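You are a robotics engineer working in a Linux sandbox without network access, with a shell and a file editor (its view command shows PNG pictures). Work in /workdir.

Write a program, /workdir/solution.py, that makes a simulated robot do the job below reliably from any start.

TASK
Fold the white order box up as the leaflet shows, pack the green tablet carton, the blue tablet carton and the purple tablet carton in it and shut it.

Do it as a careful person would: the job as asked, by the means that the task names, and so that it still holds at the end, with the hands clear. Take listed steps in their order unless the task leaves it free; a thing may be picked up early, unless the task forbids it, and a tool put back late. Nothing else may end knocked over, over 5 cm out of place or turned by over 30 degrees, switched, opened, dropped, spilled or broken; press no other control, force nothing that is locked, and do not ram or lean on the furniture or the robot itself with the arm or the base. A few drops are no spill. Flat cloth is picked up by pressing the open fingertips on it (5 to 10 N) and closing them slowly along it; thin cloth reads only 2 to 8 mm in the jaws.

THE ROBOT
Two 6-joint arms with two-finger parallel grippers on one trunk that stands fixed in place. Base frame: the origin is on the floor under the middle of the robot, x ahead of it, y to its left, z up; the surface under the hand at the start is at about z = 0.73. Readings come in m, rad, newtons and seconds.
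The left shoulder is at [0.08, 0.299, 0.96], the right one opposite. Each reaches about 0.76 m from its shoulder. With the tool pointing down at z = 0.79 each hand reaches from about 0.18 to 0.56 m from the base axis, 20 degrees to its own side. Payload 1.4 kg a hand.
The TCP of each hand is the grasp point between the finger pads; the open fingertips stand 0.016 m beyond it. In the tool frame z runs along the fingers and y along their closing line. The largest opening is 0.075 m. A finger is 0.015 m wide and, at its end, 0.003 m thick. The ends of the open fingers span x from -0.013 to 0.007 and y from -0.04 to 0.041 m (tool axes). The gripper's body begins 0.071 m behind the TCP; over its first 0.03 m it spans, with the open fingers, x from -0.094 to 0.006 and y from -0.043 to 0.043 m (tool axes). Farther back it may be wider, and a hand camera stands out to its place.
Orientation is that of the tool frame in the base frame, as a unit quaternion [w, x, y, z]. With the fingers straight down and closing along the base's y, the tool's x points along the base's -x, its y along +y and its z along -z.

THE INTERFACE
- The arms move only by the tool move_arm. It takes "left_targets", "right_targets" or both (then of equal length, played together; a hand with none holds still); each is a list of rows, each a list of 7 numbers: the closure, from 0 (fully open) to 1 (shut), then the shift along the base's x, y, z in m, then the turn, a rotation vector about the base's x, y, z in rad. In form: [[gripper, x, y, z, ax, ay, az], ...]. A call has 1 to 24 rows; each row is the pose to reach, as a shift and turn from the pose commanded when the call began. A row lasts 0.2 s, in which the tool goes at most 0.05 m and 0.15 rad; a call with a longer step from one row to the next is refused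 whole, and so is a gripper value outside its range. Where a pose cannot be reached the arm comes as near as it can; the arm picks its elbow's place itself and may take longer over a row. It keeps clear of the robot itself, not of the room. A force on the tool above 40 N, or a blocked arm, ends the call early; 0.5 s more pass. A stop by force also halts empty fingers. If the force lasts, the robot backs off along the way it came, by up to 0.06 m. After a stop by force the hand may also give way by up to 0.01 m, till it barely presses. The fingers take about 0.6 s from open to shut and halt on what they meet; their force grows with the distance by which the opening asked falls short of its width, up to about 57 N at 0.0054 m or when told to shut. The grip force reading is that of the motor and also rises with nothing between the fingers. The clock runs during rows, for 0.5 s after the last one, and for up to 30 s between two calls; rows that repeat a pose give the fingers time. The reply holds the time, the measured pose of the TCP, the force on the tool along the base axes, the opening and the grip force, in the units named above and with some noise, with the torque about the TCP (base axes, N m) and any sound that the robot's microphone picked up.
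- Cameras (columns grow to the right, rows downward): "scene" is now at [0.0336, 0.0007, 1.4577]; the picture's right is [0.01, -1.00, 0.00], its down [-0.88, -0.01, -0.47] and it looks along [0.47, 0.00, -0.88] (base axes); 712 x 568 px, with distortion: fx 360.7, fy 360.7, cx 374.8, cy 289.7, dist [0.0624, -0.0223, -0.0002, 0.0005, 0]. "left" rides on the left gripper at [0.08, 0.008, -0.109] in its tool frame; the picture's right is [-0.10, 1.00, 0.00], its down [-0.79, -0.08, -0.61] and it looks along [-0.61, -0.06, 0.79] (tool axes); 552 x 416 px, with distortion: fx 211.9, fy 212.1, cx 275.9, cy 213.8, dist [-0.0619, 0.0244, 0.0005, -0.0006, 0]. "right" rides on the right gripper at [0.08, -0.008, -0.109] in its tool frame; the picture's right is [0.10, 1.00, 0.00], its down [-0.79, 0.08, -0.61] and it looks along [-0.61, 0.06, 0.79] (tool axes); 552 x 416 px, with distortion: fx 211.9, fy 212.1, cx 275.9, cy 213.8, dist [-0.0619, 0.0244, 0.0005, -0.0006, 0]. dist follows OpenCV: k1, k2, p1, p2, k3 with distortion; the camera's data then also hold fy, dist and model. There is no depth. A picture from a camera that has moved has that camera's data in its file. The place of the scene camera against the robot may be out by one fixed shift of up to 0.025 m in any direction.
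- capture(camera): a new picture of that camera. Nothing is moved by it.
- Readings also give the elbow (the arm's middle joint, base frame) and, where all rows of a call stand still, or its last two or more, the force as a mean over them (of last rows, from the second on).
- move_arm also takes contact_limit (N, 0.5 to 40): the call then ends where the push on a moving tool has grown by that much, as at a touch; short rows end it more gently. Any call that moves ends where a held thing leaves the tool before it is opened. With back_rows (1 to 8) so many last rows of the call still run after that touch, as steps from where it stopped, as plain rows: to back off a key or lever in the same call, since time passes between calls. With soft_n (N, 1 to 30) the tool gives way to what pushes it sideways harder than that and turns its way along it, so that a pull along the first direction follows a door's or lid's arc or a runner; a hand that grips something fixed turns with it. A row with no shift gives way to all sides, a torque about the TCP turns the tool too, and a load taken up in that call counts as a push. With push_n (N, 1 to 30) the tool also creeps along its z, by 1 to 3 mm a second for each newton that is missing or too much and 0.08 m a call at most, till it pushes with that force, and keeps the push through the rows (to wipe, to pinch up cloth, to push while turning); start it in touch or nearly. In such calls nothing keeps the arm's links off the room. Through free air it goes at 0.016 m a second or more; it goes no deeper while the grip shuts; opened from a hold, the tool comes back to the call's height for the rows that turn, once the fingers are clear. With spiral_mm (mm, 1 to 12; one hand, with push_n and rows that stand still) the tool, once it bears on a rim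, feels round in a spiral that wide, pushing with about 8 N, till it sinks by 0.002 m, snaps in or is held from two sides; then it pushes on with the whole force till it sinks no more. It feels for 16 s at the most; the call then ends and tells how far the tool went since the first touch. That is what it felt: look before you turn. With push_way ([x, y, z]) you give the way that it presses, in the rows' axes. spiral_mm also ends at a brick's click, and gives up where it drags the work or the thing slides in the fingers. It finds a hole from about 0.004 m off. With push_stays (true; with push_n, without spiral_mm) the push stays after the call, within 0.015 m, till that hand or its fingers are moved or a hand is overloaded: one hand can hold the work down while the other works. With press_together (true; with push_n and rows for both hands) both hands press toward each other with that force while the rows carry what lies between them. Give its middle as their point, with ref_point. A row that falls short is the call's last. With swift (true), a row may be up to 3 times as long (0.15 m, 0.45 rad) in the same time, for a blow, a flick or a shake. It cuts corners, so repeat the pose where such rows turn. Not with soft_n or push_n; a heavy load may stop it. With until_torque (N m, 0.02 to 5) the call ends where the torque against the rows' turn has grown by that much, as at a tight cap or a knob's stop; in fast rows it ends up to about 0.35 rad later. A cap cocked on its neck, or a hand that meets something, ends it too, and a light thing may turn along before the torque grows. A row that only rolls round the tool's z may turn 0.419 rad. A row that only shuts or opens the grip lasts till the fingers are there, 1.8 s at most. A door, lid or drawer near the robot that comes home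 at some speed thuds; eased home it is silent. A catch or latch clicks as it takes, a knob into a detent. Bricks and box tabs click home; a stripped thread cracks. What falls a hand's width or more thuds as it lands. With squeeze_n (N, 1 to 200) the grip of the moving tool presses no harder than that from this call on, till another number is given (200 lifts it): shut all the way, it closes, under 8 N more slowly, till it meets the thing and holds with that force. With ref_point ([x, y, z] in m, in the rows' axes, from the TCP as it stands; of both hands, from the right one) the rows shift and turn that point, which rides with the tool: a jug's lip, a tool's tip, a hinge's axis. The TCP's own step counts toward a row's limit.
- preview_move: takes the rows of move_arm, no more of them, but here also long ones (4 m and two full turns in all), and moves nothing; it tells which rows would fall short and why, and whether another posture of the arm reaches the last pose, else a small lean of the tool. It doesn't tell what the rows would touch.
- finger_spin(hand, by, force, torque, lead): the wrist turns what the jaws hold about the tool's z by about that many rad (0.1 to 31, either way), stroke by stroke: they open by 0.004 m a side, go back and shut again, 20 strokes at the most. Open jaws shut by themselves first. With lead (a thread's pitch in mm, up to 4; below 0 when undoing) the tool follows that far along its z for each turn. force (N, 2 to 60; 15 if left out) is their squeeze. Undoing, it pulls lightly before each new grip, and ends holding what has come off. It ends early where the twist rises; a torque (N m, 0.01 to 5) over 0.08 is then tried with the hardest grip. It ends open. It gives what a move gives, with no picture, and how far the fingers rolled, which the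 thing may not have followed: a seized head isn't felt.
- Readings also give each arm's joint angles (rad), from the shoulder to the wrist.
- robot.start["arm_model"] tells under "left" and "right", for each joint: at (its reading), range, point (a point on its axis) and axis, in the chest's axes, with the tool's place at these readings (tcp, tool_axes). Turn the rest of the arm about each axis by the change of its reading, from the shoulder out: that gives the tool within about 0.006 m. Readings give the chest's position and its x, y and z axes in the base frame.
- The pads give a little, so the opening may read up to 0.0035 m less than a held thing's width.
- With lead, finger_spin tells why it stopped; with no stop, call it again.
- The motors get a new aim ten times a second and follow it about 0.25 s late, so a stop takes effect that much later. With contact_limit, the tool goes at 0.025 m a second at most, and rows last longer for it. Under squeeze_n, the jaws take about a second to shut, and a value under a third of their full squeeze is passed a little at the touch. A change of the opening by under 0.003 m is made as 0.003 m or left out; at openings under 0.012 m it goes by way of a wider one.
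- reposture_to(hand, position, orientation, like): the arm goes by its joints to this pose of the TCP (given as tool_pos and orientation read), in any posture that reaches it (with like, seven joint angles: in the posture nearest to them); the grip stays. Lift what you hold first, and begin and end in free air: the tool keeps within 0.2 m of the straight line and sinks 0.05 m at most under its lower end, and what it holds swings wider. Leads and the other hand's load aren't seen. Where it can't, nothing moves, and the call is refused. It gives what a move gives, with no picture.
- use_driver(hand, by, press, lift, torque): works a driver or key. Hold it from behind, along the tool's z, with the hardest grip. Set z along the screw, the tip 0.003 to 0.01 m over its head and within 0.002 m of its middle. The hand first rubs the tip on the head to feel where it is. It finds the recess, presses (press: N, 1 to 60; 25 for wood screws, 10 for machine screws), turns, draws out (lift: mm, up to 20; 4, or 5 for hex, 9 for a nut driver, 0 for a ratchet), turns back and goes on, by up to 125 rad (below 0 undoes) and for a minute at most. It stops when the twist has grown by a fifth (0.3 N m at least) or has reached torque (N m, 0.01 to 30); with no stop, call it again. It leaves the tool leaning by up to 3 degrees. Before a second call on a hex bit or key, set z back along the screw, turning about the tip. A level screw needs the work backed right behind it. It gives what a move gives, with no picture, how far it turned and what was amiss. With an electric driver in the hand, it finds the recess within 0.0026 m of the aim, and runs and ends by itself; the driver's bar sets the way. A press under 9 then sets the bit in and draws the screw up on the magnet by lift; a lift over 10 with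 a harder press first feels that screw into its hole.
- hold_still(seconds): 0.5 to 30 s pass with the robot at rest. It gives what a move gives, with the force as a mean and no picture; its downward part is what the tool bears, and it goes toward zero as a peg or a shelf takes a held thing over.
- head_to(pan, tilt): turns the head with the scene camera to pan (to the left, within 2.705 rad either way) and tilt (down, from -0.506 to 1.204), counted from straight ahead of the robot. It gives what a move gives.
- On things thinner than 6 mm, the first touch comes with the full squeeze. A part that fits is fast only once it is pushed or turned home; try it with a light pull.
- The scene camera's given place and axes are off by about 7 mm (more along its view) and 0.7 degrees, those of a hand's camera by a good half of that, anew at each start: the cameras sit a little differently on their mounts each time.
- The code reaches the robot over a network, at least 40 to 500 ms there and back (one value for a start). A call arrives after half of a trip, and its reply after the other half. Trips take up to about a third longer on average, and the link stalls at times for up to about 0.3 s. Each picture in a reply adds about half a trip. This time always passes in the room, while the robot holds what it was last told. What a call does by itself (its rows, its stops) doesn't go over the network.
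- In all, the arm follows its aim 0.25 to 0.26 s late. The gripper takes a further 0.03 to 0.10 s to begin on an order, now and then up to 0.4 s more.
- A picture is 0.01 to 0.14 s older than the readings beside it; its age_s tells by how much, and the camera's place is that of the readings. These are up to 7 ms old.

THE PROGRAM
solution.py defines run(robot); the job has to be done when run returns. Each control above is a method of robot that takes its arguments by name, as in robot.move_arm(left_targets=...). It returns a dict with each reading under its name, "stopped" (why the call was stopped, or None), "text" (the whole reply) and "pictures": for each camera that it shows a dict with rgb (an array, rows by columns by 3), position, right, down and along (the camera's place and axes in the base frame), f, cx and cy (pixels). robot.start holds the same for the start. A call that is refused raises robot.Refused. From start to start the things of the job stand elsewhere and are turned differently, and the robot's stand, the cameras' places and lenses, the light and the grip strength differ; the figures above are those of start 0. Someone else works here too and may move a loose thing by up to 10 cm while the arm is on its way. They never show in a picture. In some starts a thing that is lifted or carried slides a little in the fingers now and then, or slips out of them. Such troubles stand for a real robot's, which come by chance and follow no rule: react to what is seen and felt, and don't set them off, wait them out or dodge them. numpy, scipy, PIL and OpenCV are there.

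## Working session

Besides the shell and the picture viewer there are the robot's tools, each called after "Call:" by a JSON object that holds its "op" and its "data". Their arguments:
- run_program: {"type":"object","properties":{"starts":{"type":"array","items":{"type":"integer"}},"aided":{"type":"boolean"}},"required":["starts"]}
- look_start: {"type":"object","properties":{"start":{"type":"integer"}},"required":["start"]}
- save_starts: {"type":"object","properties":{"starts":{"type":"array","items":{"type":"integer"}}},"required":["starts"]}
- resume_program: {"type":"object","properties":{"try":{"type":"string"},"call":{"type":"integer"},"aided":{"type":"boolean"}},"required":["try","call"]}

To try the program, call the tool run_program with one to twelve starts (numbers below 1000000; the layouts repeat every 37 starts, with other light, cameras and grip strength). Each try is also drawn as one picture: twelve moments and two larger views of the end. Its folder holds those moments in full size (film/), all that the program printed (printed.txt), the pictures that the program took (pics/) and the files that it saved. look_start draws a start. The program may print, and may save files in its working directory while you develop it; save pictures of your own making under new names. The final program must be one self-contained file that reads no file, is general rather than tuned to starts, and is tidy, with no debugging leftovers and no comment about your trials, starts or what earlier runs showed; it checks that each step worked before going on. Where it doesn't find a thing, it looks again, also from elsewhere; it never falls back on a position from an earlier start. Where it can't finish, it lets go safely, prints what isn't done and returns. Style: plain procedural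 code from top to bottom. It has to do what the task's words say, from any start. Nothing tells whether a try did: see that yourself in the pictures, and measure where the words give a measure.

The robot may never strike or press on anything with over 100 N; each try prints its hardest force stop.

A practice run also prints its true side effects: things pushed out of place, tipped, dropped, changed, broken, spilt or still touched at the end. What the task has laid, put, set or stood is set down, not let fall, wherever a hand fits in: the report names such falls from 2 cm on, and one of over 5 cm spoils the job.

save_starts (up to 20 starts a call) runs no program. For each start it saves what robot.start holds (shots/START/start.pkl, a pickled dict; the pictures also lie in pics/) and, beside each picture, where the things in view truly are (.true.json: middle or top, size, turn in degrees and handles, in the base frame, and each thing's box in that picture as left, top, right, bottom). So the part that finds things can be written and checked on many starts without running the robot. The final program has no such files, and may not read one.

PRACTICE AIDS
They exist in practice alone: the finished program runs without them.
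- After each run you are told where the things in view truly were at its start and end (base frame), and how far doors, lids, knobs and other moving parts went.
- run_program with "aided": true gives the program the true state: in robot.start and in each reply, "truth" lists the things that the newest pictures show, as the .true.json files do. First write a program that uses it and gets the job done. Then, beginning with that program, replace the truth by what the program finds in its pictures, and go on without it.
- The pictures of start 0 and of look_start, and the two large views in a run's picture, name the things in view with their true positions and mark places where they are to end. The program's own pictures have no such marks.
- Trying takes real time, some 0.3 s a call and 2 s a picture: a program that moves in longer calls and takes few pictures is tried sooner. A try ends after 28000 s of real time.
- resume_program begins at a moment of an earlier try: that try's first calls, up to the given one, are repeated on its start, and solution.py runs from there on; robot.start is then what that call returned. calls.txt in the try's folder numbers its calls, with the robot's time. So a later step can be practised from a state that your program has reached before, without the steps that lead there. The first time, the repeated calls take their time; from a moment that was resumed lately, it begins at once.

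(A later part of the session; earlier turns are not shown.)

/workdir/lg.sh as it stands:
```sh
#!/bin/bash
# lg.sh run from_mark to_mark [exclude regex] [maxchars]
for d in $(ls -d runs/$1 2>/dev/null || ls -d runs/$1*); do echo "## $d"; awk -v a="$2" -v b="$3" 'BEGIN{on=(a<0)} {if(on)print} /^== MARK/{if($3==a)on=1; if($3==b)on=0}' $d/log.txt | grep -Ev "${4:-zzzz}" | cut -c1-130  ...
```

```bash
cd /workdir && cat c5.py
```

```text
# ---------------------------------------------------------------- folding a flap with one hand

# Card springs back, so each fold is taken further than it is to stay, and some are held there.
# crease, way outward, width (mm), the angle to fold it to, seconds to hold it, the least angle that it has to keep
FLAPS = {
    'right side': ((86.5, 0), (1, 0), 40.7, 150, 8, 72),
    'left side': ((-86.5, 0), (-1, 0), 40.7, 150, 8, 72),
    'wall top': ((0, -101), (0, -1), 41.2, 105, 0, 42),
    'right lid wing': ((82, 159), (1, 0), 33, 180, 0, 89),
    'left lid wing': ((-82, 159), (-1, 0), 33, 180, 0, 89),
    'lid flap': ((0, 200.6), (0, 1), 32.7, 111, 0, 54),
}
PRESS = 17.0


def flap_frame(box, name, facing):
    (x, y), way = FLAPS[name][:2]
    return crease_frame(box, (x + 18 * facing * (name == 'wall top'), y), way, facing)


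def over_flap(box, name, facing):
    return straddle(flap_frame(box, name, facing), 10, 62, 0, OPEN)


def flap_outline(hand, name, facing):
    frame = flap_frame(ORIGIN, name, facing)
    return {hand: [over_flap(ORIGIN, name, facing)] + [straddle(frame, -33, 3, tilt, jaws, -1, (-4, -PRESS))
                                                       for tilt, jaws in ((0, OPEN), (40, 55), (40, 20))]}


def flap_ways(*names):
    return [way(name, fold_flap, (hand, name, facing), flap_outline(hand, name, facing))
            for name in names for hand in HANDS for facing in (1, -1)]


def pinch_flap(hand, name, facing):
    """One stroke: the inner finger holds the card down while the outer one takes the flap's edge up.

    Tells whether the flap came high enough to be folded right over.
    """
    width, final, seconds = FLAPS[name][2:5]
    frame = flap_frame(S.mean[BOX], name, facing)
    start = max(angle(name), 0)
    flat, hold = width * sind(start) < 8, seconds and start > 48
    inner = -min(69 - width * cosd(start), width + 9, 36 if name == 'wall top' else 99)
    level = -2.5 if flat else 0
    come_down(hand, straddle(frame, inner, 11, level, OPEN, -1))
    settle(hand)
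    go(hand, straddle(frame, inner, 3, level, OPEN, -1),
       straddle(frame, inner, 3, level, OPEN, -1, (0, -PRESS), 0.1 if flat else -1), step=0.005)
    inner, height = fingertip(hand, frame, -1)
    level = np.degrees(np.arcsin(pose(hand)[1][:, 2] @ frame.out)) - 0.3
    depth, force, path = max(width * sind(start) - 3, 1), (-4.5, -PRESS), []
    top = np.clip(np.degrees(np.arcsin(np.clip((width * sind(55) - depth) / -inner, 0, 1))), 40 if hold else 28, 40)
    for share in np.clip(np.arange(-2, 14) / 10, 0, 1):
        tilt, reach = level + share * (top - level), -inner - 4 * share * flat
        lead = np.degrees(np.arcsin(min(1, (depth + reach * sind(tilt)) / width)))
        flush = reach * cosd(tilt) + 1.5
        span = flush + width * cosd(lead)
        path.append(straddle(frame, -reach, height, tilt, span, -1, force, -0.5 if flat and not share else -1, min(16, span - flush)))
    go(hand, *path, swing=0.14, squeeze_n=16)
    note('stroke', round(start), round(inner), round(height), name, 'lead', round(lead), round(opening(hand) - span))  #dev
    ready = lead > 50 and not flat
    if ready:
        over = min(final, 158)
        last = (1.5 + 1.5 * cosd(over) - inner * sind(over)) / sind(over - top)
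        for jaws, squeeze in ((max(flush, last), 16), (last, 28)):
            go(hand, *[straddle(frame, inner, height, top, w, -1, force)
                       for w in np.linspace(opening(hand), jaws, 2 + int(abs(opening(hand) - jaws) / 4))[1:]], squeeze_n=squeeze)
        note('closed', name, round(opening(hand)), round(jaws))  #dev
        if final > over:
            last = max(last, 18)
            go(hand, *[straddle(frame, inner, height, np.degrees(np.arcsin(3 / last)), last, -1, (0, -PRESS), 0.2)] * 2)
            wait(2)
            note('flattened', name)  #dev
            go(hand, straddle(frame, inner, height, top, last, -1, (0, -PRESS)))
        if hold:
            wait(seconds)
            note('held', name, round(opening(hand)), round(S.reply[hand + '_grasp_force']))  #dev
    inner = fingertip(hand, frame, -1)[0]
    go(hand, *[straddle(frame, inner, height, top, w, -1, (0, -PRESS)) for w in np.linspace(opening(hand), OPEN, 5)[1:]],
       straddle(frame, inner, height, 10, OPEN, -1, (0, -PRESS)), squeeze_n=200)
    inner = fingertip(hand, frame, -1)[0]
    go(hand, straddle(frame, inner, height, 10, OPEN, -1), straddle(frame, inner, 25, 10, OPEN, -1))
    return ready and (hold or not seconds)


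def fold_flap(hand, name, facing):
    approach(hand, over_flap(S.mean[BOX], name, facing), {name: (0, 105)} if name in S.tried else None)
    S.tried.add(name)
    for stroke in range(6):
        try:
            over = pinch_flap(hand, name, facing)
        except Halted:
            over = False
            let_go(hand)
            loosen(0.012, 5)
        loosen(0.006, 2)
        go(hand, over_flap(S.mean[BOX], name, facing), free=True)
        see_box(hand, {name: (0, 105 if over else min(angle(name) + 75, 105))})
        if over and angle(name) > FLAPS[name][5]:
            return True
        place = S.mean[None, :3]
        if stroke and angle(name) < 8 or ease(flap_outline(hand, name, facing), place) < ENOUGH or from_edge(place) < -0.005:
            break
    return False


# ---------------------------------------------------------------- the ears

def ear_name(end, which):
    return ('right ' if which > 0 else 'left ') + ('back' if end > 0 else 'front') + ' ear'


def ear_pose(box, end, which, fold, z=3, press=0, wide=0, shift=0):
    """One fingertip is the pivot on the flat card while the other is behind the ear (end: 1 back, which: 1 right)."""
    pivot = np.array([which * 35, end * 83])
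    behind = 1.5 + 4 * (fold > 60) + wide
    push = np.array([which * (86.5 - 34 * sind(fold) + behind * cosd(fold)), end * (53.3 + 34 * cosd(fold) + behind * sind(fold))])
    span = np.linalg.norm(push - pivot)
    way = about(UP, which * end * np.degrees(np.arcsin(6 / span)))[:2, :2] @ (push - pivot) / span
    frame = crease_frame(box, pivot, way, -which * end)
    return straddle(frame, shift, z, 5 if fold < 20 else 3, min(np.sqrt(span ** 2 - 36), OPEN), -1, (0, -press))


def ear_ways():
    return [way(ear_name(end, which), fold_ear, (hand, end, which),
                {hand: [ear_pose(ORIGIN, end, which, 0, 55, wide=25)] + [ear_pose(ORIGIN, end, which, fold, 3, 14) for fold in (0, 90, 160)]})
            for end in (1, -1) for which in (1, -1) for hand in HANDS]


def fold_ear(hand, end, which):
    name = ear_name(end, which)
    side = PANELS[name][0]
    approach(hand, ear_pose(S.mean[BOX], end, which, 0, 55, wide=25), {name: (0, 105)} if name in S.tried else None)
    S.tried.add(name)
    S.done.discard('upright ' + side)
    box = S.mean[:3].copy()
    shift = np.clip(38 * cosd(angle(side)) - 34 * sind(angle(name) - 10) - 3, 0, 25)
    come_down(hand, ear_pose(box, end, which, 0, 55, wide=25), *[ear_pose(box, end, which, 0, z, wide=25, shift=shift) for z in (55, 14)])
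    go(hand, ear_pose(box, end, which, 0, 11, wide=25), step=0.007, free=True)
    settle(hand, 0.003)
    go(hand, ear_pose(box, end, which, 0, wide=25), ear_pose(box, end, which, 0, 3, 14, wide=25), step=0.005)
    for fold in (0, 30, 60, 90, 120, 140, 160):
        go(hand, ear_pose(box, end, which, fold - 15, 3, 14), ear_pose(box, end, which, fold, 3, 14), step=0.005, swing=0.06)
    note('swept', name, side)  #dev
    go(hand, *[ear_pose(box, end, which, fold, 3, 14) for fold in (140, 120, 100, 80)], ear_pose(box, end, which, 70),
       ear_pose(box, end, which, 70, 55), ear_pose(box, end, which, 0, 55, wide=25))
    loosen(0.003, 1.5)
    expect(FOLD[side], 68, 6)
    see_box(hand, {name: (0, 105)})
    return angle(name) > 68


def upright_ways():
    """Sweeping the ears leaves the sides leaning outward; a grip on each sets it upright again."""
    return [way('upright ' + name, slide_box, (hand, name, facing), grip_outline(hand, name, facing))
            for name in ('right side', 'left side') for hand in HANDS for facing in (1, -1)]


# ---------------------------------------------------------------- the front, with one hand holding the floor down

FRONT = [FOLD['front wall'], FOLD['wall top'], FOLD['inner wall']]


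def hold_path(box, side):
    """The way of the holding hand from the back onto the floor; its camera is at that side (1 right)."""
    frame = crease_frame(box, (15 * side, 0), (0, 1), -side)
    return [straddle(frame, r, z, -35, 0, force=(0, -push)) for r, z, push in ((45, 60, 0), (27, 14, 0), (25, 4, 0), (25, 4, PRESS))]


def hold_down(hand, path_at):
    """Set the shut fingers down along the path that path_at gives for the box, and leave them pressing."""
    rest(other(hand))
    approach(hand, changed(path_at(S.mean[BOX])[0], jaws=OPEN))
    path = path_at(S.mean[BOX])
    go(hand, path[0], path[0], path[1], free=True)
    go(hand, *path[2:], step=0.005)
    loosen(0.002, 0.7)
    return path


def front_frame(box, side):
    return crease_frame(box, (12 * side, -56.5), (0, -1), side)


def raise_pose(box, side, fold, jaws, back=20, pull=0):
    """The jaws round the standing hem, `back` mm from its foot, with the front wall folded by so much."""
    tilt = -20 + 0.55 * fold
    return straddle(front_frame(box, side), 41 * cosd(fold) - back * sind(tilt), 1.5 + 41 * sind(fold) + back * cosd(tilt),
                    tilt, jaws, force=(-pull * sind(fold), pull * cosd(fold)))


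# The outer fingertip pushes the front wall nearly upright (further, and it would push the ears in). The inner
# one then rolls the hem (wall top and inner wall) over the ears, and the jaws pinch it down.
# outer fingertip (r, z), tilt, jaws, where the force bears, the force (outward, up)
RISE = ((82, 50, -60, OPEN, 0, 0, 0), (80, 17, -60, 50, 0, 0, 0), (45, 16, -60, 50, -1, -2, 0), (26, 17, -60, 50, 0, -3, 0),
        (14, 20, -60, 50, 1, -4, 1), (8, 22, -60, 50, 1, -5, 0), (3.5, 22, -60, 50, 1, -5.5, 0))
ROLL = ((3.5, 22, -49, 46, 0, -4, -2), (3.5, 22, -37, 43, -1, -2.5, -5), (3.5, 18, -33, 40, -1, -2, -9), (3.5, 12, -32, 37, -1, -2, -13))
PINCH = ((3, 13, -32, 30, -1, -2, -12), (3, 14, -30, 23, -1, -2, -7), (3, 17, -20, 17, -1, -2, -3))
LOWER = ((3, 18, 0, 22, 0, -1, -2), (3, 13, 0, 25, 0, -1, -4))
SHUT = ((3, 13, 0, 10, 0, -1, -2), (3, 4, 0, 10, 0, -1, -14))


def tuck_path(box, side, steps, squeeze=0):
    return [straddle(front_frame(box, side), r, z, tilt, jaws, 1, force, bears, squeeze) for r, z, tilt, jaws, bears, *force in steps]


def follow(hand, path, tries=1):
    """Go through the waypoints one by one, each time adding what the soft arm lacked before.

    Each is gone to up to `tries` times while the hand is off it. Gives how far off the last one it stays.
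    """
    offset = np.zeros(3)
    for w in path:
        for _ in range(tries):
            go(hand, changed(w, p=w.p + offset), step=0.012)
            short = w.p - pose(hand)[0]
            offset = np.clip(offset + 0.45 * short, -0.012, 0.012)
            if np.linalg.norm(short) < 0.0025:
                break
            S.last_q[hand] = read_joints(hand)
        i = [w is x for x in path].index(True); note(i, (short @ about(UP, S.mean[2]) * 1000).round()[1:], (lid_truth() if i in (0, 4) else '') if S.packed else front_truth())  #dev
    return np.linalg.norm(short)


def raise_front(hand, side):
    """Crease the front wall by lifting it by its hem."""
    approach(hand, raise_pose(S.mean[BOX], side, 0, OPEN, 70))
    box = S.mean[:3].copy()
    go(hand, raise_pose(box, side, 0, 45, 70), raise_pose(box, side, 0, 45), free=True)
    fold = 30 * (1 < grip(hand, raise_pose(box, side, 0, 0), 40) < 8)
    if fold:
        follow(hand, [raise_pose(box, side, up, 0, pull=4.5) for up in (20, 45, 65)])
    go(hand, raise_pose(box, side, fold, 0), *[raise_pose(box, side, fold, 45)] * 3, raise_pose(box, side, fold, OPEN, 70), squeeze_n=200)
    expect(FOLD['front wall'], fold, 5)


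def seat_tabs(hand, box, side):
    """Squeeze the double wall shut, then ease the grip while pushing down, so that the pads drag the tabs home."""
    shut, push = tuck_path(box, side, SHUT, 10)
    go(hand, *tuck_path(box, side, LOWER), step=0.005, squeeze_n=200)
    go(hand, *[shut] * 3)
    wait(1)
    thickness = opening(hand)
    note('squeezed', round(thickness, 1), round(fingertip(hand, front_frame(box, side), 1)[1]), front_truth())  #dev
    if 6 < thickness < 11:
        for force in (30, 22, 16, 12, 8):
            if S.clicks < 2:
                go(hand, *[push] * 4, squeeze_n=force)
        note('eased', S.clicks, front_truth())  #dev
        go(hand, changed(raised(push, 0), p=pose(hand)[0]))
    return 6 < thickness < 21


def tuck_front(hand, side):
    """Roll the hem over the ears and work the double wall until its two tabs click into their slots."""
    approach(hand, tuck_path(S.mean[BOX], side, RISE)[0], {'front wall': (0, 90)})
    box = S.mean[:3].copy()
    rise, roll = tuck_path(box, side, RISE), tuck_path(box, side, ROLL)
    expect(FRONT, (52, 56, 35), (5, 5, 20))
    go(hand, rise[0], changed(rise[0], jaws=50), rise[1], free=True)
    if follow(hand, rise[1:] + roll, 3) < 0.012:
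        go(hand, *tuck_path(box, side, PINCH, 8), step=0.005, squeeze_n=35)
        note('pinched', round(opening(hand)), front_truth())  #dev
        for _ in range(4):
            if not seat_tabs(hand, box, side) or S.clicks > 1:
                break
    last = raised(S.aim[hand], 0, jaws=max(S.aim[hand].jaws, 40))
    go(hand, last, last, raised(last, 0.05), raised(last, 0.05, jaws=OPEN), squeeze_n=200)


def front_ways():
    return [way('front', fold_front, (holder, side),
                {holder: hold_path(ORIGIN, side)[::3],
                 other(holder): [raise_pose(ORIGIN, side, fold, 45, 70) for fold in (0, 65)] + tuck_path(ORIGIN, side, (RISE + ROLL + LOWER + SHUT)[::2])}, 90 + 90 * side)
            for holder, side in (('right', 1), ('left', -1))]


def fold_front(holder, side):
    worker = other(holder)
    path = hold_down(holder, lambda box: hold_path(box, side))
    try:
        for _ in range(4):
            if S.clicks < 2:
                (raise_front if angle('front wall') < 20 else tuck_front)(worker, side)
    finally:
        if S.clicks > 1:
            S.done.add('front')
            expect(FRONT, (89, 81, 98), 2)
            expect([FOLD[name] for name in ('right side', 'left side', 'right front ear', 'left front ear')], 89, 1)
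    go(holder, *path[2::-1], raised(path[0], 0.04))
    loosen(0.003, 1)
    see_box(worker)


# ---------------------------------------------------------------- the lid, with one hand holding the box down

LID = [FOLD['back wall'], FOLD['lid']]
# The lid's fold and the flap's bend, the push and the pinch, and where the two fingertips are on lid and flap:
# bending the flap in while its edge is high over the front wall, the same with its edge on that wall, and going in.
BEND_HIGH = ((146, 60, 2, 0.5, 55, 24), (147, 75, 2, 2, 55, 25), (148, 88, 2, 3, 55, 25), (150, 99, 2.5, 3.5, 55, 24), (153, 108, 3, 4, 56, 23))
BEND_LOW = ((156, 50, 1, 0, 58, 22), (157, 66, 1, 1, 58, 27), (157, 82, 1, 3, 58, 27), (157, 98, 1.5, 4, 58, 26), (157, 112, 2, 5, 56, 24))
ENTER = ((158, 110, 4, 4.5, 56, 22), (163, 110, 5, 4.5, 56, 19), (168, 106, 6, 4, 56, 16))


def lid_fold():
    return S.mean[LID].sum()


def weigh_path(box, side):
    """The way of the holding hand over the front wall onto the middle carton."""
    frame = crease_frame(box, (10 * side, -10), (0, -1), side)
    return [straddle(frame, back * sind(40), 20 + back * cosd(40) + up, -40, 0, force=(0, -push))
            for back, up, push in ((70, 12, 0), (2, 8, 0), (0, 0, 0), (0, 0, 13))]


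def stop_path(box, side, further=0):
    """The way of the holding hand onto the top of the front wall."""
    frame = crease_frame(box, (22 * side, further - 52), (0, -1), side)
    return [straddle(frame, r, z, -55, 0, force=(0, -push)) for r, z, push in ((30, 75, 0), (1, 60, 0), (0, 46, 0), (0, 46, 16))]


def wing_pose(box, side, fold, jaws, above=0, pull=0):
    """The jaws round a standing wing (1 right), with the back wall folded by so much."""
    frame = crease_frame(box, (side * 81, 56.5 + 104 * cosd(fold) - 21 * sind(fold)), (side, 0), side)
    w = straddle(frame, 0, 104 * sind(fold) + 21 * cosd(fold) - 10 + above, 0, jaws)
    return waypoint(w.p, w.R, jaws, pull * (cosd(fold) * UP - sind(fold) * frame.along), ORIGIN)


def on_lid(fold, far, off=0):
    """The point `far` mm along the lid's outside and `off` mm from it, in the plane across the back wall's foot.

    `fold` is the angle of lid and back wall together; the wall goes first.
    """
    wall, off = min(fold - np.clip(angle('lid'), 0, 56), 90), off + 1.5
    return np.array([41 * cosd(wall) + far * cosd(fold) + off * sind(fold), 1.5 + 41 * sind(wall) + far * sind(fold) - off * cosd(fold)])


def on_flap(fold, bend, far):
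    return on_lid(fold, 103, -1.5) + [far * cosd(fold + bend) + 1.5 * sind(fold + bend), far * sind(fold + bend) - 1.5 * cosd(fold + bend)]


def lid_frame(box, side):
    return crease_frame(box, (0, 56.5), (0, 1), -side)


def against(fold, push):
    return -push * sind(fold), push * cosd(fold)


def scoop_pose(box, side, fold, push=0, off=0, far=72):
    """The open jaws round the lid's ridge, the outer fingertip behind the lid."""
    return straddle(lid_frame(box, side), *on_lid(fold, far, off), np.interp(fold, (45, 90, 120), (-58, -45, -42)), 70, 1,
                    against(fold + np.interp(fold, (60, 100), (0, 25)), push))


def ridge_pose(box, side, fold, bend, push, pinch, far, deep):
    """One fingertip pushes behind the lid's ridge, `far` mm along it, and the other `deep` mm down the flap."""
    rear = on_lid(fold, far)
    line = rear - on_flap(fold, bend, deep)
    rear[0] += np.interp(bend + fold, (210, 235), (0, 3.6))       # the back wall gives way a little
    return straddle(lid_frame(box, side), *rear, np.degrees(np.arctan2(line[1], line[0])), np.linalg.norm(line), 1,
                    np.add(against(fold, push), against(fold + bend, pinch)), 0)


def press_pose(box, side, fold, push, off=0, far=50, tilt=-18, jaws=OPEN):
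    return straddle(lid_frame(box, side), *on_lid(fold, far, off), tilt, jaws, 1, against(fold, push))


def has_sprung():
    return S.sprung[1] > 20


def lid_outline(holder, side):
    holding, working = stop_path(ORIGIN, side)[::3], [ridge_pose(ORIGIN, side, *step) for step in BEND_HIGH[::3] + ENTER[1:]]
    if has_sprung():
        working += [press_pose(ORIGIN, side, lid_fold(), 4, 10, 10, -45, 0)]
    else:
        holding += weigh_path(ORIGIN, side)[::3]
        working += [wing_pose(ORIGIN, side, fold, 30, 30) for fold in (0, 40, 72)]
        working += [scoop_pose(ORIGIN, side, *step) for step in ((33, 0, 12, 130), (33,), (100, 3))]
    return {holder: holding, other(holder): working + [press_pose(ORIGIN, side, 180, 14)]}


def lid_ways():
    return [way('lid', None, (holder, side), lid_outline(holder, side), 90 + 90 * side) for holder, side in (('left', 1), ('right', -1))]


def lift_lid(hand, side):
    """Crease the back wall by lifting the lid by one wing, so that a finger fits under it."""
    approach(hand, wing_pose(S.mean[BOX], side, 0, OPEN, 50))
    box = S.mean[:3].copy()
    go(hand, wing_pose(box, side, 0, 30, 50), wing_pose(box, side, 0, 30), free=True)
    fold = 40 * (1 < grip(hand, wing_pose(box, side, 0, 0), 20) < 8)
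    if fold:
        go(hand, *[wing_pose(box, side, up, 0, pull=2.5) for up in range(12, 73, 12)])
        wait(6)
        go(hand, wing_pose(box, side, 55, 0), wing_pose(box, side, fold, 0))
    go(hand, *[wing_pose(box, side, fold, 30)] * 3, wing_pose(box, side, fold, 30, 50), wing_pose(box, side, fold, OPEN, 50), squeeze_n=200)
    see_box(hand, {'back wall': (0, 70)})


def hold_front_wall(hand, box, side):
    """Set the holding fingertips on the front wall; where they slip off it, try a little more to the other side."""
    further = 0
    for _ in range(3):
        path = stop_path(box, side, further)
        go(hand, path[1], free=True)
        settle(hand)
        go(hand, *path[2:], step=0.005)
        outside, height = fingertip(hand, front_frame(box, side), 0) + [4, 0]
        note('stop', round(outside), round(height))  #dev
        if height > 30:
            return path
        further += 5 * np.sign(outside)
        slipped = changed(path[2], p=pose(hand)[0])
        go(hand, slipped, raised(slipped, 0.065 - height / 1000))
    raise Halted


def swing_lid(holder, side):
    """Swing the lid over from where it lies, and bring the holding hand to the front wall."""
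    worker = other(holder)
    weigh = hold_down(holder, lambda box: weigh_path(box, side))
    S.tried.add('lid')
    for _ in range(2):
        if lid_fold() < 22:
            lift_lid(worker, side)
    box, fold = S.mean[:3].copy(), lid_fold()
    if fold < 22:
        raise Halted
    S.sprung = (45, 15)
    travel(worker, scoop_pose(box, side, fold, 0, 12, 130))
    go(worker, scoop_pose(box, side, fold, 0, 10), free=True)
    go(worker, *[scoop_pose(box, side, up, 2) for up in range(50, 101, 10) if up > fold])
    follow(worker, [scoop_pose(box, side, 112, 3), scoop_pose(box, side, 120, 3), ridge_pose(box, side, 122, 58, 2.5, 1, 70, 14)], 3)
    note('over', lid_truth())  #dev

    # With the ridge between the worker's fingers the box stays put while the holder moves on.
    go(holder, weigh[2])
    go(holder, raised(weigh[0], -0.007), stop_path(box, side)[0], free=True)
    stop = hold_front_wall(holder, box, side)
    go(worker, ridge_pose(box, side, 135, 58, 2.5, 0.5, 66, 16))
    return stop


def swing_lid_again(holder, side):
    """A lid that has sprung open folds too soon and sets its wings on the ears, so it is pushed close to its hinge."""
    worker = other(holder)
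    rest(worker)
    approach(holder, changed(stop_path(S.mean[BOX], side)[0], jaws=OPEN))
    S.tried.add('lid')
    box, fold = S.mean[:3].copy(), min(lid_fold(), 140)
    go(holder, *[stop_path(box, side)[0]] * 2, free=True)
    stop = hold_front_wall(holder, box, side)
    travel(worker, press_pose(box, side, fold, 0, 45, 60, -45, 0))
    go(worker, press_pose(box, side, fold, 0, 12, 10, -45, 0), free=True)
    go(worker, *[press_pose(box, side, up, 4, 0, 10, -45, 0) for up in np.linspace(fold, 148, 5)], step=0.008)
    note('hinge', lid_truth())  #dev
    go(worker, press_pose(box, side, 148, 3, 0, 20, -42, 70), press_pose(box, side, 148, 2, 0, 55, -35, 70), step=0.008)
    return stop


def steer_flap(hand, box, side):
    """Bend the flap in while the lid comes down; tells whether it went down inside the front wall."""
    for steps in (BEND_HIGH, BEND_LOW, BEND_HIGH):
        short = follow(hand, [ridge_pose(box, side, *step) for step in steps + ENTER], 3)
        note('steered', round(short * 1000), (fingertip(hand, lid_frame(box, side), -1) + [56.5, 0]).round(), lid_truth())  #dev
        if short < 0.007:
            go(hand, ridge_pose(box, side, 171, 90, 9, 0, 50, 8), press_pose(box, side, 177, 9))
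            note('down', round(fingertip(hand, lid_frame(box, side), 1)[1]))  #dev
            if fingertip(hand, lid_frame(box, side), 1)[1] < 47.5:
                return True
    return False


def tuck_lid(holder, side):
    """Swing the lid over, steer its flap into the box and press it home."""
    worker = other(holder)
    stop = (swing_lid_again if has_sprung() else swing_lid)(holder, side)
    box = S.mean[:3].copy()
    S.sprung = np.maximum(S.sprung, (52, 40))
    if steer_flap(worker, box, side):
        S.sprung = (55, 56)
        go(worker, press_pose(box, side, 180, 14))
        go(holder, stop[2], raised(stop[0], -0.02), stop[0])
        wait(8)
        note('pressed', lid_truth())  #dev
        go(worker, press_pose(box, side, 180, 0), press_pose(box, side, 180, 0, 70))
    else:
        expect(LID, S.sprung, 8)
        go(worker, ridge_pose(box, side, 135, 62, 2, 0, 70, 16), scoop_pose(box, side, 115, 2),
           *[scoop_pose(box, side, lid_fold(), 0, 15, far) for far in (72, 130)])
        go(holder, stop[2], stop[0])


def cartons_show(view):
    """Whether the blue or the purple band shows where the box is."""
    points = ground_grid(S.mean, 0.18, 0.003) + (CARD + CARTON_TOP) * UP
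    colour = sample(np.log(view.rgb), project(view, points))
    colour -= colour.mean(-1, keepdims=True)
    colour -= np.median(colour[45:76, 45:76], (0, 1))
    free = visible(view, points) & (look_up(S.room, points) > 0.02) & (look_up(S.footing, points) > 0)
    hues = np.array([BANDS[name] - np.mean(BANDS[name]) for name in ('blue', 'purple')])
    like = np.linalg.norm(colour[..., None, :] - hues, axis=-1) < 0.5 * np.linalg.norm(hues, axis=1)
    S.quality = ndimage.binary_opening(like.any(-1) & free, np.ones((2, 2))).sum()  #dev
    return ndimage.binary_opening(like.any(-1) & free, np.ones((2, 2))).sum() > 20


def shut_box():
    """Tuck the lid in, take the hands off and tell whether it stays shut: if it springs open, the cartons show."""
    if 'lid' not in S.tried:
        tuck_lid(*bring(lid_ways()).arguments)
    expect(LID, S.sprung, 10)
    loosen(0.01, 3)
    rest(*HANDS)
    view = picture('scene')
    is_open = cartons_show(view)
    note('bands', S.quality)  #dev
    expect(LID + [FOLD['lid flap']], (*S.sprung, 56) if is_open else (87, 95, 83), 10 if is_open else 3)
    view = look(view, {'back wall': (0, 70)} if is_open else None) or find_box()
    if is_open:
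        S.tried.discard('lid')
    return not is_open and not cartons_show(view)
```

```bash
cd /workdir && cat tl2.py; python3 tl2.py 078_start123 604 660 | cut -c1-170 | head -70
```

```text
from vt import *
def trace(run,a,b):
    L=pickle.load(open(f'runs/{run}/log.pkl','rb')); print('##',run)
    for i,e in enumerate(L):
        if e['what']=='look': S.mean=e['post']
        if e['what']=='look' and a<=e['call']<=b: print('  look',e['view0']['camera'],round(e['q'],2),S.mean[:3].round(3),S.mean[LID].round(),np.degrees(joint_error('left')).round(1),np.degrees(joint_error('right')).round(1))
        if e['what']!='move_arm' or not a<=e['call']<=b: continue
        S.reply=e; side=1 if abs(wrap(S.mean[2]))>90 else -1; w='right' if side>0 else 'left'
        fr=crease_frame(S.mean[:3],(0,0),(0,1),-side); h=[k[:-8] for k in e['args'] if 'targets' in k][0]
        f,r=fingertip(h,fr,-1),fingertip(h,fr,1); p,R=pose(h)
        print('%d %s n%d f%4d%4d r%4d%4d x%d w%d G%d F%s %s q%s'%(e['call'],'W' if h==w else 'H',len(e['args'][h+'_targets']),*f,*r,in_box_frame(np.r_[(p+R@TIP)[:2],0])[0],opening(h),e[h+'_grasp_force'],(np.array(e[h+'_contact_force'])@about(UP,S.mean[2])).round().astype(int),(e['stopped'] or '')[:30],read_joints(h).round(1)))
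trace(sys.argv[1],int(sys.argv[2]),int(sys.argv[3]))
## 078_start123
  look right 0.75 [   0.392    0.033 -322.725] [0. 0.] [1.  0.  0.4 1.2 1.1 0.4] [ 0.9 -1.6  3.  -2.7  0.6  4.2]
605 H n1 f   3  57 r   3  55 x-7 w74 G0 F[0 0 0]  q[ 0.7  0.9  1.2  1.1 -0.   1.5]
608 H n24 f-354 227 r-336 225 x-382 w74 G0 F[ 1 -2  0]  q[-0.7  0.2  1.6  1.3 -0.   0.4]
609 H n7 f-289 249 r-264 248 x-538 w74 G0 F[ 0 -2  0]  q[-1.3 -0.1  1.8  1.3 -0.  -0.1]
610 W n22 f  47  67 r  70  67 x257 w74 G0 F[-2  3  0]  q[-0.1  1.   1.   1.1 -0.  -2. ]
613 W n3 f  57  37 r  76  38 x260 w59 G0 F[0 0 2]  q[-0.   1.   1.1  1.   0.  -1.9]
614 W n1 f  58  28 r  77  28 x255 w59 G0 F[ 2 -1  0]  q[-0.   1.   1.1  1.   0.  -1.9]
615 W n1 f  60  31 r  78  32 x254 w59 G0 F[ 0  1 -2]  q[-0.   1.   1.1  1.  -0.  -1.9]
616 W n4 f  58   9 r  76   9 x258 w59 G0 F[0 1 1]  q[-0.   1.   1.2  0.9 -0.  -1.9]
617 W n1 f  60   9 r  72   9 x259 w38 G24 F[-2  2  3]  q[-0.   1.   1.2  0.9 -0.  -1.9]
619 W n2 f  63  26 r  75  27 x255 w38 G24 F[ 0  1 -1]  q[-0.   1.   1.1  1.  -0.  -1.9]
620 W n24 f  -6  56 r  21  57 x10 w38 G24 F[ 1 -4 -2]  q[-0.6  0.9  1.3  1.  -0.  -0.5]
621 W n10 f   6  55 r  10  55 x-26 w10 G0 F[1 0 1] stopped in row 5 (left hand):  q[-0.7  0.9  1.3  0.9 -0.  -0.2]
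622 W n4 f  -3 111 r   9 112 x-29 w35 G0 F[ 0 -1  0]  q[-0.8  0.8  1.2  1.1 -0.1 -0.2]
623 W n24 f 434 235 r 507 236 x151 w75 G0 F[ 2 -1  1]  q[ 0.9  0.   1.7  1.2 -0.  -0.1]
624 W n4 f 504 247 r 566 248 x81 w75 G0 F[2 1 2]  q[ 1.2 -0.1  1.9  1.3 -0.  -0. ]
627 H n24 f-303 163 r-251 162 x-117 w74 G0 F[-3  2  0]  q[ 0.2  0.6  1.3  1.2 -0.  -1.3]
628 H n12 f  -2  62 r  35  61 x17 w74 G0 F[-1  0  0]  q[ 0.9  1.   1.1  1.1 -0.  -1.9]
631 H n3 f   7  38 r  33  36 x-3 w49 G0 F[1 1 8]  q[ 0.9  1.   1.2  1.   0.  -1.9]
632 H n1 f   8  37 r  34  36 x-2 w49 G0 F[ 0  1 12]  q[ 0.9  1.   1.2  1.   0.  -1.9]
633 H n1 f   8  37 r  34  35 x-2 w49 G0 F[-2  1 11]  q[ 0.9  1.   1.2  1.   0.  -1.9]
634 H n3 f   8  36 r  34  34 x-1 w50 G2 F[-4  1 19]  q[ 0.9  1.   1.2  1.   0.  -1.9]
635 H n1 f  23  36 r  23  36 x9 w0 G6 F[-4 -1 19]  q[ 0.9  1.   1.2  1.   0.  -1.9]
637 H n5 f  31  39 r  31  39 x8 w0 G6 F[ 3 -1  3]  q[ 0.9  0.9  1.2  1.  -0.  -1.9]
638 H n24 f-366 155 r-302 158 x-386 w75 G0 F[ 0 -1  0]  q[-0.6  0.2  1.9  1.  -0.1 -0.8]
639 H n12 f-276 191 r-254 186 x-542 w75 G0 F[ 0 -1  0]  q[-1.3 -0.1  2.1  1.1 -0.1 -0.2]
642 H n24 f-125  54 r -96  56 x-80 w75 G0 F[-2  1  0]  q[0.4 0.7 1.7 0.8 0.  0.9]
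643 H n4 f -63  42 r -28  44 x-52 w75 G0 F[-4 -3 19]  q[0.6 0.8 1.5 0.8 0.1 1. ]
646 H n2 f -57  43 r -20  39 x-52 w75 G0 F[-2 -7 21]  q[0.7 0.8 1.4 0.9 0.1 1. ]
649 H n3 f -46  37 r -20  33 x-60 w51 G5 F[-5 -8 39]  q[0.7 0.9 1.4 0.9 0.1 1. ]
650 H n1 f -49  44 r -24  39 x-58 w50 G0 F[ 0 -1  5] stopped in row 1 (right hand): q[0.7 0.8 1.4 1.  0.1 1. ]
651 H n5 f -40  98 r  -3  93 x-55 w75 G0 F[ 1  0 -1]  q[0.7 0.8 1.3 1.1 0.1 1. ]
652 H n24 f-315 227 r-303 226 x-439 w75 G0 F[-1 -2  0]  q[-0.9  0.1  1.7  1.3 -0.   0.1]
653 H n4 f-274 244 r-250 241 x-527 w75 G0 F[ 0 -1  1]  q[-1.3 -0.1  1.8  1.4 -0.1 -0.1]
656 H n24 f-185 130 r-162 133 x-61 w75 G0 F[-2  2  0]  q[ 0.3  0.8  1.2  1.2 -0.1  0.8]
657 H n8 f  -5  39 r  30  37 x-21 w75 G0 F[-1  1  0]  q[ 0.7  1.   1.1  1.1 -0.1  1.1]
660 H n3 f  -2  37 r  20  36 x-23 w50 G0 F[1 0 8]  q[ 0.7  1.   1.1  1.1 -0.1  1.1]
```

```bash
cd /workdir && ./lg.sh 078_start126 3 9 'XXXX' 6500
```

```text
## runs/078_start126
way (right, left, -1) [0.35]|L 238 r q81 [-4 -2 1]|grip 2.1|L 248 r q84 [2 0 0]|way (right, right, -1) [0.3]|L 252 r q84 [3 0 0]|grip 2.1|L 262 r q81 [3 -2 0]|way (right, wall top, -1) [0.26]|L 265 r q87 [1 -2 0]|stroke 0 -27 -1 wt=44 lead 23 -8|L 277 r q88 [1 -2 -0] wt21/20|stroke 21 -30 -1 wt=98 lead 48 -17|L 287 r q87 [1 -2 -0] wt51/48|stroke 51 -35 -1 wt=102 lead 90 2|closed wt=102 34 36|L 301 r q87 [1 -1 -0] wt59/56|== MARK 4 call 301 t 510 [0.38 -0.18 25.76] Rs86 Ls74 Rfe84 Lfe92 Rbe88 Lbe88 wt56 iw3|plan front 17 [0.4 -0.08 355.76] legs 1|leg right left 1 [0.4 -0.08 -4.24]|L 304 r q86 [2 -1 -0]|grip 2.1|L 314 r q87 [-4 -2 0]|way (left, -1) [0.26]|L 320 l q92 [-3 -2 0]|L 325 r q87 [-1 -2 0]|grip 2.1|0 [-1 4] 15/63/2 S86/75 E84/92|1 [-5 -4] 50/42/-1 S86/75 E84/92|2 [-3 -1] 68/37/-2 S85/75 E86/92|L 335 r q82 [0 -1 -0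] fw29/31|0 [0 1] 31/54/2 S85/75 E84/92|1 [-2 1] 42/68/4 S85/75 E84/92|2 [-2 -0] 56/74/4 S85/75 E84/92|3 [-1 -2] 61/73/5 S85/75 E85/92|4 [2 -0] 65/70/4 S84/75 E85/92|5 [2 0] 75/62/4 S84/75 E87/92|6 [-2 -0] 86/64/4 S84/76 E90/102|7 [0 2] 90/77/7 S86/84 E97/115|8 [0 2] 88/91/9 S89/92 E94/117|9 [0 -4] 87/91/9 S89/92 E93/116|pinched 33 87/90/11 S89/92 E92/115|squeezed 21.6 38 89/89/10 S89/92 E92/115|L 362 r q84 [0 -1 -0] fw51/50|0 [0 1] 50/56/3 S86/75 E84/93|1 [-2 0] 51/56/3 S86/75 E84/93|2 [-1 -0] 66/58/3 S86/75 E86/93|3 [-2 -3] 71/62/3 S85/75 E87/93|4 [2 -1] 71/62/3 S85/75 E87/93|5 [1 0] 79/58/3 S85/75 E88/93|6 [-2 1] 88/63/4 S86/77 E91/105|7 [1 2] 89/77/6 S87/84 E94/114|8 [2 2] 88/91/8 S89/92 E92/116|9 [0 -4] 87/91/9 S89/92 E92/115|pinched 31 87/90/11 S89/92 E90/114|squeezed 0.0 42 91/87/2 S89/89 E92/111|L 392 r q85 [-1 -2 -0] fw52/52|0 [0 2] 52/56/3 S86/75 E84/93|1 [-2 -0] 52/56/3 S86/75 E84/93|2 [-1 1] 64/62/3 S86/75 E86/93|3 [-2 -3] 70/63/3 S85/75 E87/93|4 [1 -1] 69/65/4 S85/75 E86/93|5 [0 1] 79/58/3 S85/75 E88/93|6 [-2 1] 87/63/4 S85/77 E90/104|7 [1 2] 89/75/6 S87/82 E94/113|8 [1 2] 87/91/8 S89/92 E91/116|9 [0 -4] 87/91/9 S89/92 E91/115|pinched 32 86/91/11 S89/92 E90/114|squeezed 20.9 38 89/90/10 S89/92 E90/114|squeezed 0.0 41 91/87/2 S89/88 E93/109|L 425 r q62 [-1 -3 -0] fw53/74 wt57/69 iw48/4|way (left, -1) [0.25]|L 429 l q72 [-3 -10 1] iw49/3|L 434 r q54 [-3 -9 0] fw62/52 iw49/3|0 [-1 2] 52/56/3 S86/75 E84/93|1 [-1 4] 52/56/3 S86/75 E84/93|2 [-1 -1] 60/58/3 S86/75 E85/93|3 [-2 -4] 66/60/3 S86/75 E86/93|4 [1 -2] 67/60/3 S85/75 E86/93|5 [-1 -2] 72/59/3 S85/75 E87/93|6 [-1 2] 73/76/5 S85/75 E87/94|7 [-1 1] 77/82/7 S85/79 E88/108|8 [1 2] 74/97/10 S90/90 E88/113|9 [0 -5] 74/96/11 S90/90 E89/113|pinched 34 75/91/19 S90/92 E93/115|squeezed 22.4 35 91/-7/121 S87/92 E102/114|L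 466 r q83 [-2 -8 -0] fw57/53 wt56/24 iw37/67|0 [-1 -0] 53/24/67 S86/75 E84/92|1 [-2 2] 53/24/67 S86/75 E84/92|2 [-2 0] 53/24/67 S86/75 E84/92|3 [-1 -2] 55/24/67 S86/75 E84/92|4 [1 -0] 57/23/67 S86/75 E85/92|5 [-1 -2] 71/23/67 S85/75 E87/92|6 [1 4] 66/29/72 S85/75 E86/92|7 [0 1] 72/30/74 S85/76 E87/104|8 [0 -4] 74/30/76 S85/78 E87/108|9 [-1 -5] 84/32/82 S85/92 E88/122|pinched 27 85/6/109 S85/92 E89/117|squeezed 26.7 35 91/-5/118 S84/92 E99/118|L 502 r q83 [-1 -7 -0] fw56/53 wt56/23 iw37/68|0 [0 2] 53/23/68 S84/75 E84/92|1 [-2 -0] 53/23/68 S84/75 E84/92|2 [0 -1] 53/23/68 S84/75 E84/92|3 [-1 -1] 53/23/68 S84/75 E84/92|4 [0 1] 58/23/68 S84/75 E84/92|5 [0 0] 67/23/68 S84/75 E86/92|6 [-2 1] 72/26/69 S84/75 E86/92|7 [-1 -0] 76/28/73 S84/76 E87/103|8 [-1 -3] 79/26/78 S84/79 E88/108|9 [-1 -7] 81/17/90 S84/82 E88/110|pinched 14 90/40/121 S87/87 E90/90|squeezed 8.7 15 91/60/120 S87/87 E90/90|eased 0 90/64/116 S88/88 E90/90|squeezed 8.3 4 91/58/122 S88/87 E90/90|eased 0 90/61/118 S88/88 E90/90|squeezed 8.3 3 91/58/122 S87/87 E90/90|eased 0 91/61/118 S88/88 E90/90|squeezed 8.3 4 91/58/122 S87/87 E90/90|eased 0 91/61/118 S88/88 E90/90|L 563 r q82 [-1 -5 -0] fw55/53 wt57/23 iw41/72|0 [-1 -1] 53/23/72 S86/75 E84/88|1 [0 1] 53/23/72 S86/75 E84/88|2 [1 1] 53/23/72 S86/75 E84/88|3 [-1 -3] 56/23/72 S86/75 E85/88|4 [2 -1] 58/23/72 S86/75 E85/88|5 [-2 0] 74/23/72 S85/75 E87/88|6 [1 3] 71/25/74 S85/75 E87/86|7 [1 -0] 78/23/78 S85/76 E88/96|8 [-1 -2] 82/24/79 S85/79 E88/102|9 [-2 -6] 83/16/91 S85/81 E88/101|pinched 18 89/50/115 S89/88 E90/90|squeezed 8.3 12 91/58/122 S88/87 E90/90|eased 0 90/62/118 S88/88 E90/90|squeezed 8.3 5 91/58/122 S88/87 E90/90|eased 0 91/61/118 S88/88 E90/90|squeezed 8.3 6 91/58/122 S88/87 E90/90|eased 0 90/61/118 S88/88 E90/90|squeezed 8.3 3 91/58/122 S88/87 E90/90|eased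 0 91/61/118 S88/88 E90/90|L 634 r q85 [1 -3 -1] wt56/23 iw38/72|plan front 27 [0.4 -0.05 -6.65] legs 0|way (left, -1) [0.24]|L 639 l q87 [0 -2 -0] wt56/23 iw39/72|L 644 r q83 [-1 -2 -0] fw51/52 wt56/23 iw41/72|0 [0 -2] 52/23/72 S86/75 E84/87|1 [-2 -3] 52/23/72 S86/75 E84/87|2 [-2 0] 52/23/72 S86/75 E84/87|3 [0 -2] 60/23/72 S86/75 E85/87|4 [1 -1] 68/23/72 S85/75 E86/87|5 [1 -1] 77/23/72 S85/75 E88/88|6 [1 3] 75/24/72 S85/75 E87/88|7 [0 -0] 84/20/78 S85/76 E89/100|8 [1 -1] 86/21/84 S85/81 E89/102|9 [6 13] 87/47/106 S88/88 E89/89|L 678 r q82 [-1 -2 -0] fw51/53 wt56/23 iw41/72|0 [-1 -2] 53/23/72 S86/75 E84/86|1 [-2 -0] 53/23/72 S86/75 E84/86|2 [-2 0] 53/23/72 S86/75 E84/86|3 [-1 -2] 58/23/72 S86/75 E85/86|4 [0 -1] 67/23/72 S86/75 E86/86|5 [1 -0] 75/23/72 S85/75 E87/86|6 [1 2] 72/25/73 S85/75 E87/86|7 [-1 -0] 83/20/78 S85/76 E88/100|8 [0 -3] 85/18/84 S85/78 E89/103|9 [-2 -5] 89/11/94 S85/82 E89/107|!! 701 tuck_front 3 (right hand): FORCE|plan front 34 [0.38 0.01 158.75] legs 1|leg left left -1 [0.38 0.01 158.75]|L 708 l q83 [-9 -6 -1] wt55/23 iw38/72|grip 2.1|L 718 l q84 [-6 -4 -0] wt55/23 iw38/72|way (right, 1) [0.2]|L 724 r q82 [-3 -2 0] wt55/23 iw38/72|L 729 l q81 [-5 0 0] fw45/51 wt55/23 iw41/72|0 [1 -4] 51/23/72 S86/75 E84/91|1 [-1 -3] 51/23/72 S86/75 E84/91|2 [-2 2] 53/24/74 S86/75 E84/91|3 [1 -1] 61/23/72 S85/75 E85/91|4 [1 0] 72/23/72 S85/75 E87/91|5 [2 1] 79/23/72 S85/75 E88/91|6 [1 4] 79/24/72 S85/75 E88/93|7 [-1 1] 90/18/77 S85/77 E90/107|8 [0 -4] 90/22/77 S85/80 E90/108|9 [-1 -4] 91/18/86 S85/82 E91/108|pinched 17 90/47/118 S88/88 E90/90|squeezed 8.3 12 91/57/122 S87/87 E90/90|eased 0 91/61/118 S88/88 E90/90|squeezed 8.3 12 91/58/121 S87/87 E90/90|eased 0 91/61/118 S88/88 E90/90|squeezed 8.3 10 91/57/122 S87/87 E90/90|eased 0 91/61/118 S88/88 E90/90|squeezed 8.3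 10 91/57/122 S88/87 E90/90|eased 0 91/61/118 S88/88 E90/90|L 798 l q84 [-5 1 0] fw50/53 wt56/23 iw43/73|0 [1 -2] 53/23/73 S86/75 E84/87|1 [-1 -3] 53/23/73 S86/75 E84/87|2 [-1 -3] 53/23/73 S86/75 E84/87|3 [0 -0] 60/22/73 S86/75 E85/87|4 [1 1] 68/22/73 S85/75 E8
```

```bash
cd /workdir && ./lg.sh 078_start126 1 3 'XXXX' 3500; for d in runs/07[48]_*; do echo -n "${d#runs/} "; grep -E 'MARK (2|3|4)' $d/log.txt | grep -oE '(Rs|Ls)[0-9]+' | tr '\n' ' '; grep -E 'MARK 4' $d/log.txt | grep -oE '(wt|iw|Rfe|Lfe)[0-9]+' | tr '\n' ' '; grep -c pinched $d/log.txt; done
```

```text
## runs/078_start126
way (right, left, 1) [0.23]|L 63 r q95 [0 1 1]|stroke 0 -29 2 Ls=27 lead 24 -16|L 74 r q94 [-1 0 0] Ls30/27|stroke 30 -32 -1 Ls=100 lead 55 -17|closed Ls=134 19 19|L 87 r q92 [1 0 0] Ls68/68|stroke 68 -48 0 Ls=129 lead 90 -1|closed Ls=143 26 26|held Ls=146 25 1|L 99 r q89 [-1 0 0] Ls86/86 Lfe0/-11 Lbe0/-11|way (right, right, -1) [0.22]|L 102 r q91 [-1 -1 0] Lfe0/-11 Lbe0/-11|stroke 0 -29 -1 Rs=31 lead 25 -18|L 113 r q89 [2 -3 0] Rs33/31 Lfe0/-11 Lbe0/-11|stroke 33 -34 -1 Rs=98 lead 60 -14|closed Rs=130 20 20|L 127 r q83 [2 -3 -0] Rs66/65 Lfe0/-11 Lbe0/-11|stroke 66 -49 0 Rs=131 lead 90 -1|closed Rs=143 25 26|held Rs=145 24 0|L 143 r q80 [2 -2 -0] Rs87/86 Rfe0/-9 Lfe0/-11 Rbe0/-9 Lbe0/-11|== MARK 2 call 143 t 267 [0.38 -0.13 -23.39] Rs86 Ls86 Rfe-9 Lfe-11 Rbe-9 Lbe-11|way (right, 1, -1) [0.26]|L 146 r q82 [1 -1 -0] Rfe0/-9 Lfe0/-11 Rbe0/-9 Lbe0/-11|swept Lbe=172 Ls=56|L 162 r q82 [0 1 -1] Rfe0/-9 Lfe0/-9 Rbe0/-9 Lbe92/89|plan Rbe=-9 17 [0.38 -0.19 39.47] legs 1|leg right right -1 [0.38 -0.19 39.47]|L 165 r q82 [0 -1 -0] Rfe0/-9 Lfe0/-9 Rbe0/-9|grip 2.1|L 173 r q83 [1 -1 0] Rfe0/-9 Lfe0/-9 Rbe0/-9|way (right, 1, 1) [0.34]|L 176 r q83 [1 -1 0] Rfe0/-9 Lfe0/-9 Rbe0/-9|swept Rbe=172 Rs=56|L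 192 r q84 [0 0 1] Rfe0/-8 Lfe0/-9 Rbe91/89|way (right, -1, 1) [0.23]|L 196 r q83 [0 -1 0] Rfe0/-8 Lfe0/-10|swept Rfe=164 Rs=56|L 214 r q86 [2 -1 -0] Rfe84/84 Lfe0/-10|way (right, -1, -1) [0.21]|L 217 r q83 [1 -2 -0] Lfe0/-10|swept Lfe=172 Ls=34|L 235 r q89 [-6 -4 1] Lfe95/93|== MARK 3 call 235 t 410 [0.38 -0.19 27.41] Rs70 Ls58 Rfe84 Lfe93 Rbe88 Lbe89|
074_start11 Rs87 Ls83 Rs88 Ls66 Rs88 Ls83 Rfe88 Lfe86 wt53 1
074_start14 Rs85 Ls87 Rs69 Ls87 Rs86 Ls87 Rfe84 Lfe88 wt54 iw3 1
074_start16 Rs84 Ls86 Rs84 Ls70 Rs84 Ls87 Rfe80 Lfe88 wt47 iw2 1
074_start18 Rs84 Ls87 Rs84 Ls70 Rs85 Ls87 Rfe86 Lfe88 wt46 iw2 1
074_start19 Rs87 Ls87 Rs70 Ls70 Rs87 Ls87 Rfe87 Lfe85 wt47 iw3 1
074_start2 Rs86 Ls87 Rs69 Ls71 Rs86 Ls88 Rfe82 Lfe88 wt49 1
074_start20 Rs84 Ls87 Rs69 Ls71 Rs85 Ls87 Rfe88 Lfe85 wt51 iw3 1
074_start21 Rs87 Ls85 Rs71 Ls69 Rs87 Ls86 Rfe84 Lfe90 wt49 1
074_start22 Rs86 Ls85 Rs86 Ls70 Rs86 Ls86 Rfe86 Lfe89 wt52 1
074_start23 Rs87 Ls84 Rs71 Ls68 Rs88 Ls84 Rfe88 Lfe86 wt54 iw3 1
074_start24 Rs86 Ls86 Rs70 Ls86 Rs87 Ls86 Rfe90 Lfe87 wt54 iw2 1
074_start3 Rs85 Ls87 Rs86 Ls70 Rs85 Ls87 Rfe89 Lfe90 wt57 iw3 1
078_start111 Rs88 Ls85 Rs71 Ls70 Rs88 Ls86 Rfe92 Lfe82 wt49 iw3 1
078_start112 Rs85 Ls87 Rs69 Ls70 Rs85 Ls87 Rfe86 Lfe90 wt47 iw3 1
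078_start115 Rs84 Ls85 Rs84 Ls69 Rs84 Ls86 Rfe86 Lfe81 wt53 iw2 1
078_start116 Rs84 Ls87 Rs84 Ls70 Rs84 Ls88 Rfe87 Lfe86 wt51 iw3 1
078_start117 Rs86 Ls86 Rs70 Ls70 Rs86 Ls87 Rfe85 Lfe92 wt47 iw2 1
078_start118 Rs83 Ls85 Rs68 Ls69 Rs84 Ls85 Rfe88 Lfe81 wt54 iw2 1
078_start120 Rs86 Ls85 Rs69 Ls86 Rs86 Ls86 Rfe83 Lfe87 wt49 1
078_start121 Rs86 Ls85 Rs69 Ls69 Rs86 Ls86 Rfe82 Lfe87 wt54 iw3 1
078_start123 Rs86 Ls86 Rs70 Ls87 Rs86 Ls86 Rfe88 Lfe84 wt53 iw3 1
078_start124 Rs87 Ls84 Rs71 Ls67 Rs87 Ls84 Rfe83 Lfe82 wt55 iw3 1
078_start126 Rs86 Ls86 Rs70 Ls58 Rs86 Ls74 Rfe84 Lfe92 wt56 iw3 19
078_start128 Rs86 Ls85 Rs70 Ls85 Rs86 Ls85 Rfe90 Lfe89 wt54 iw3 1
```

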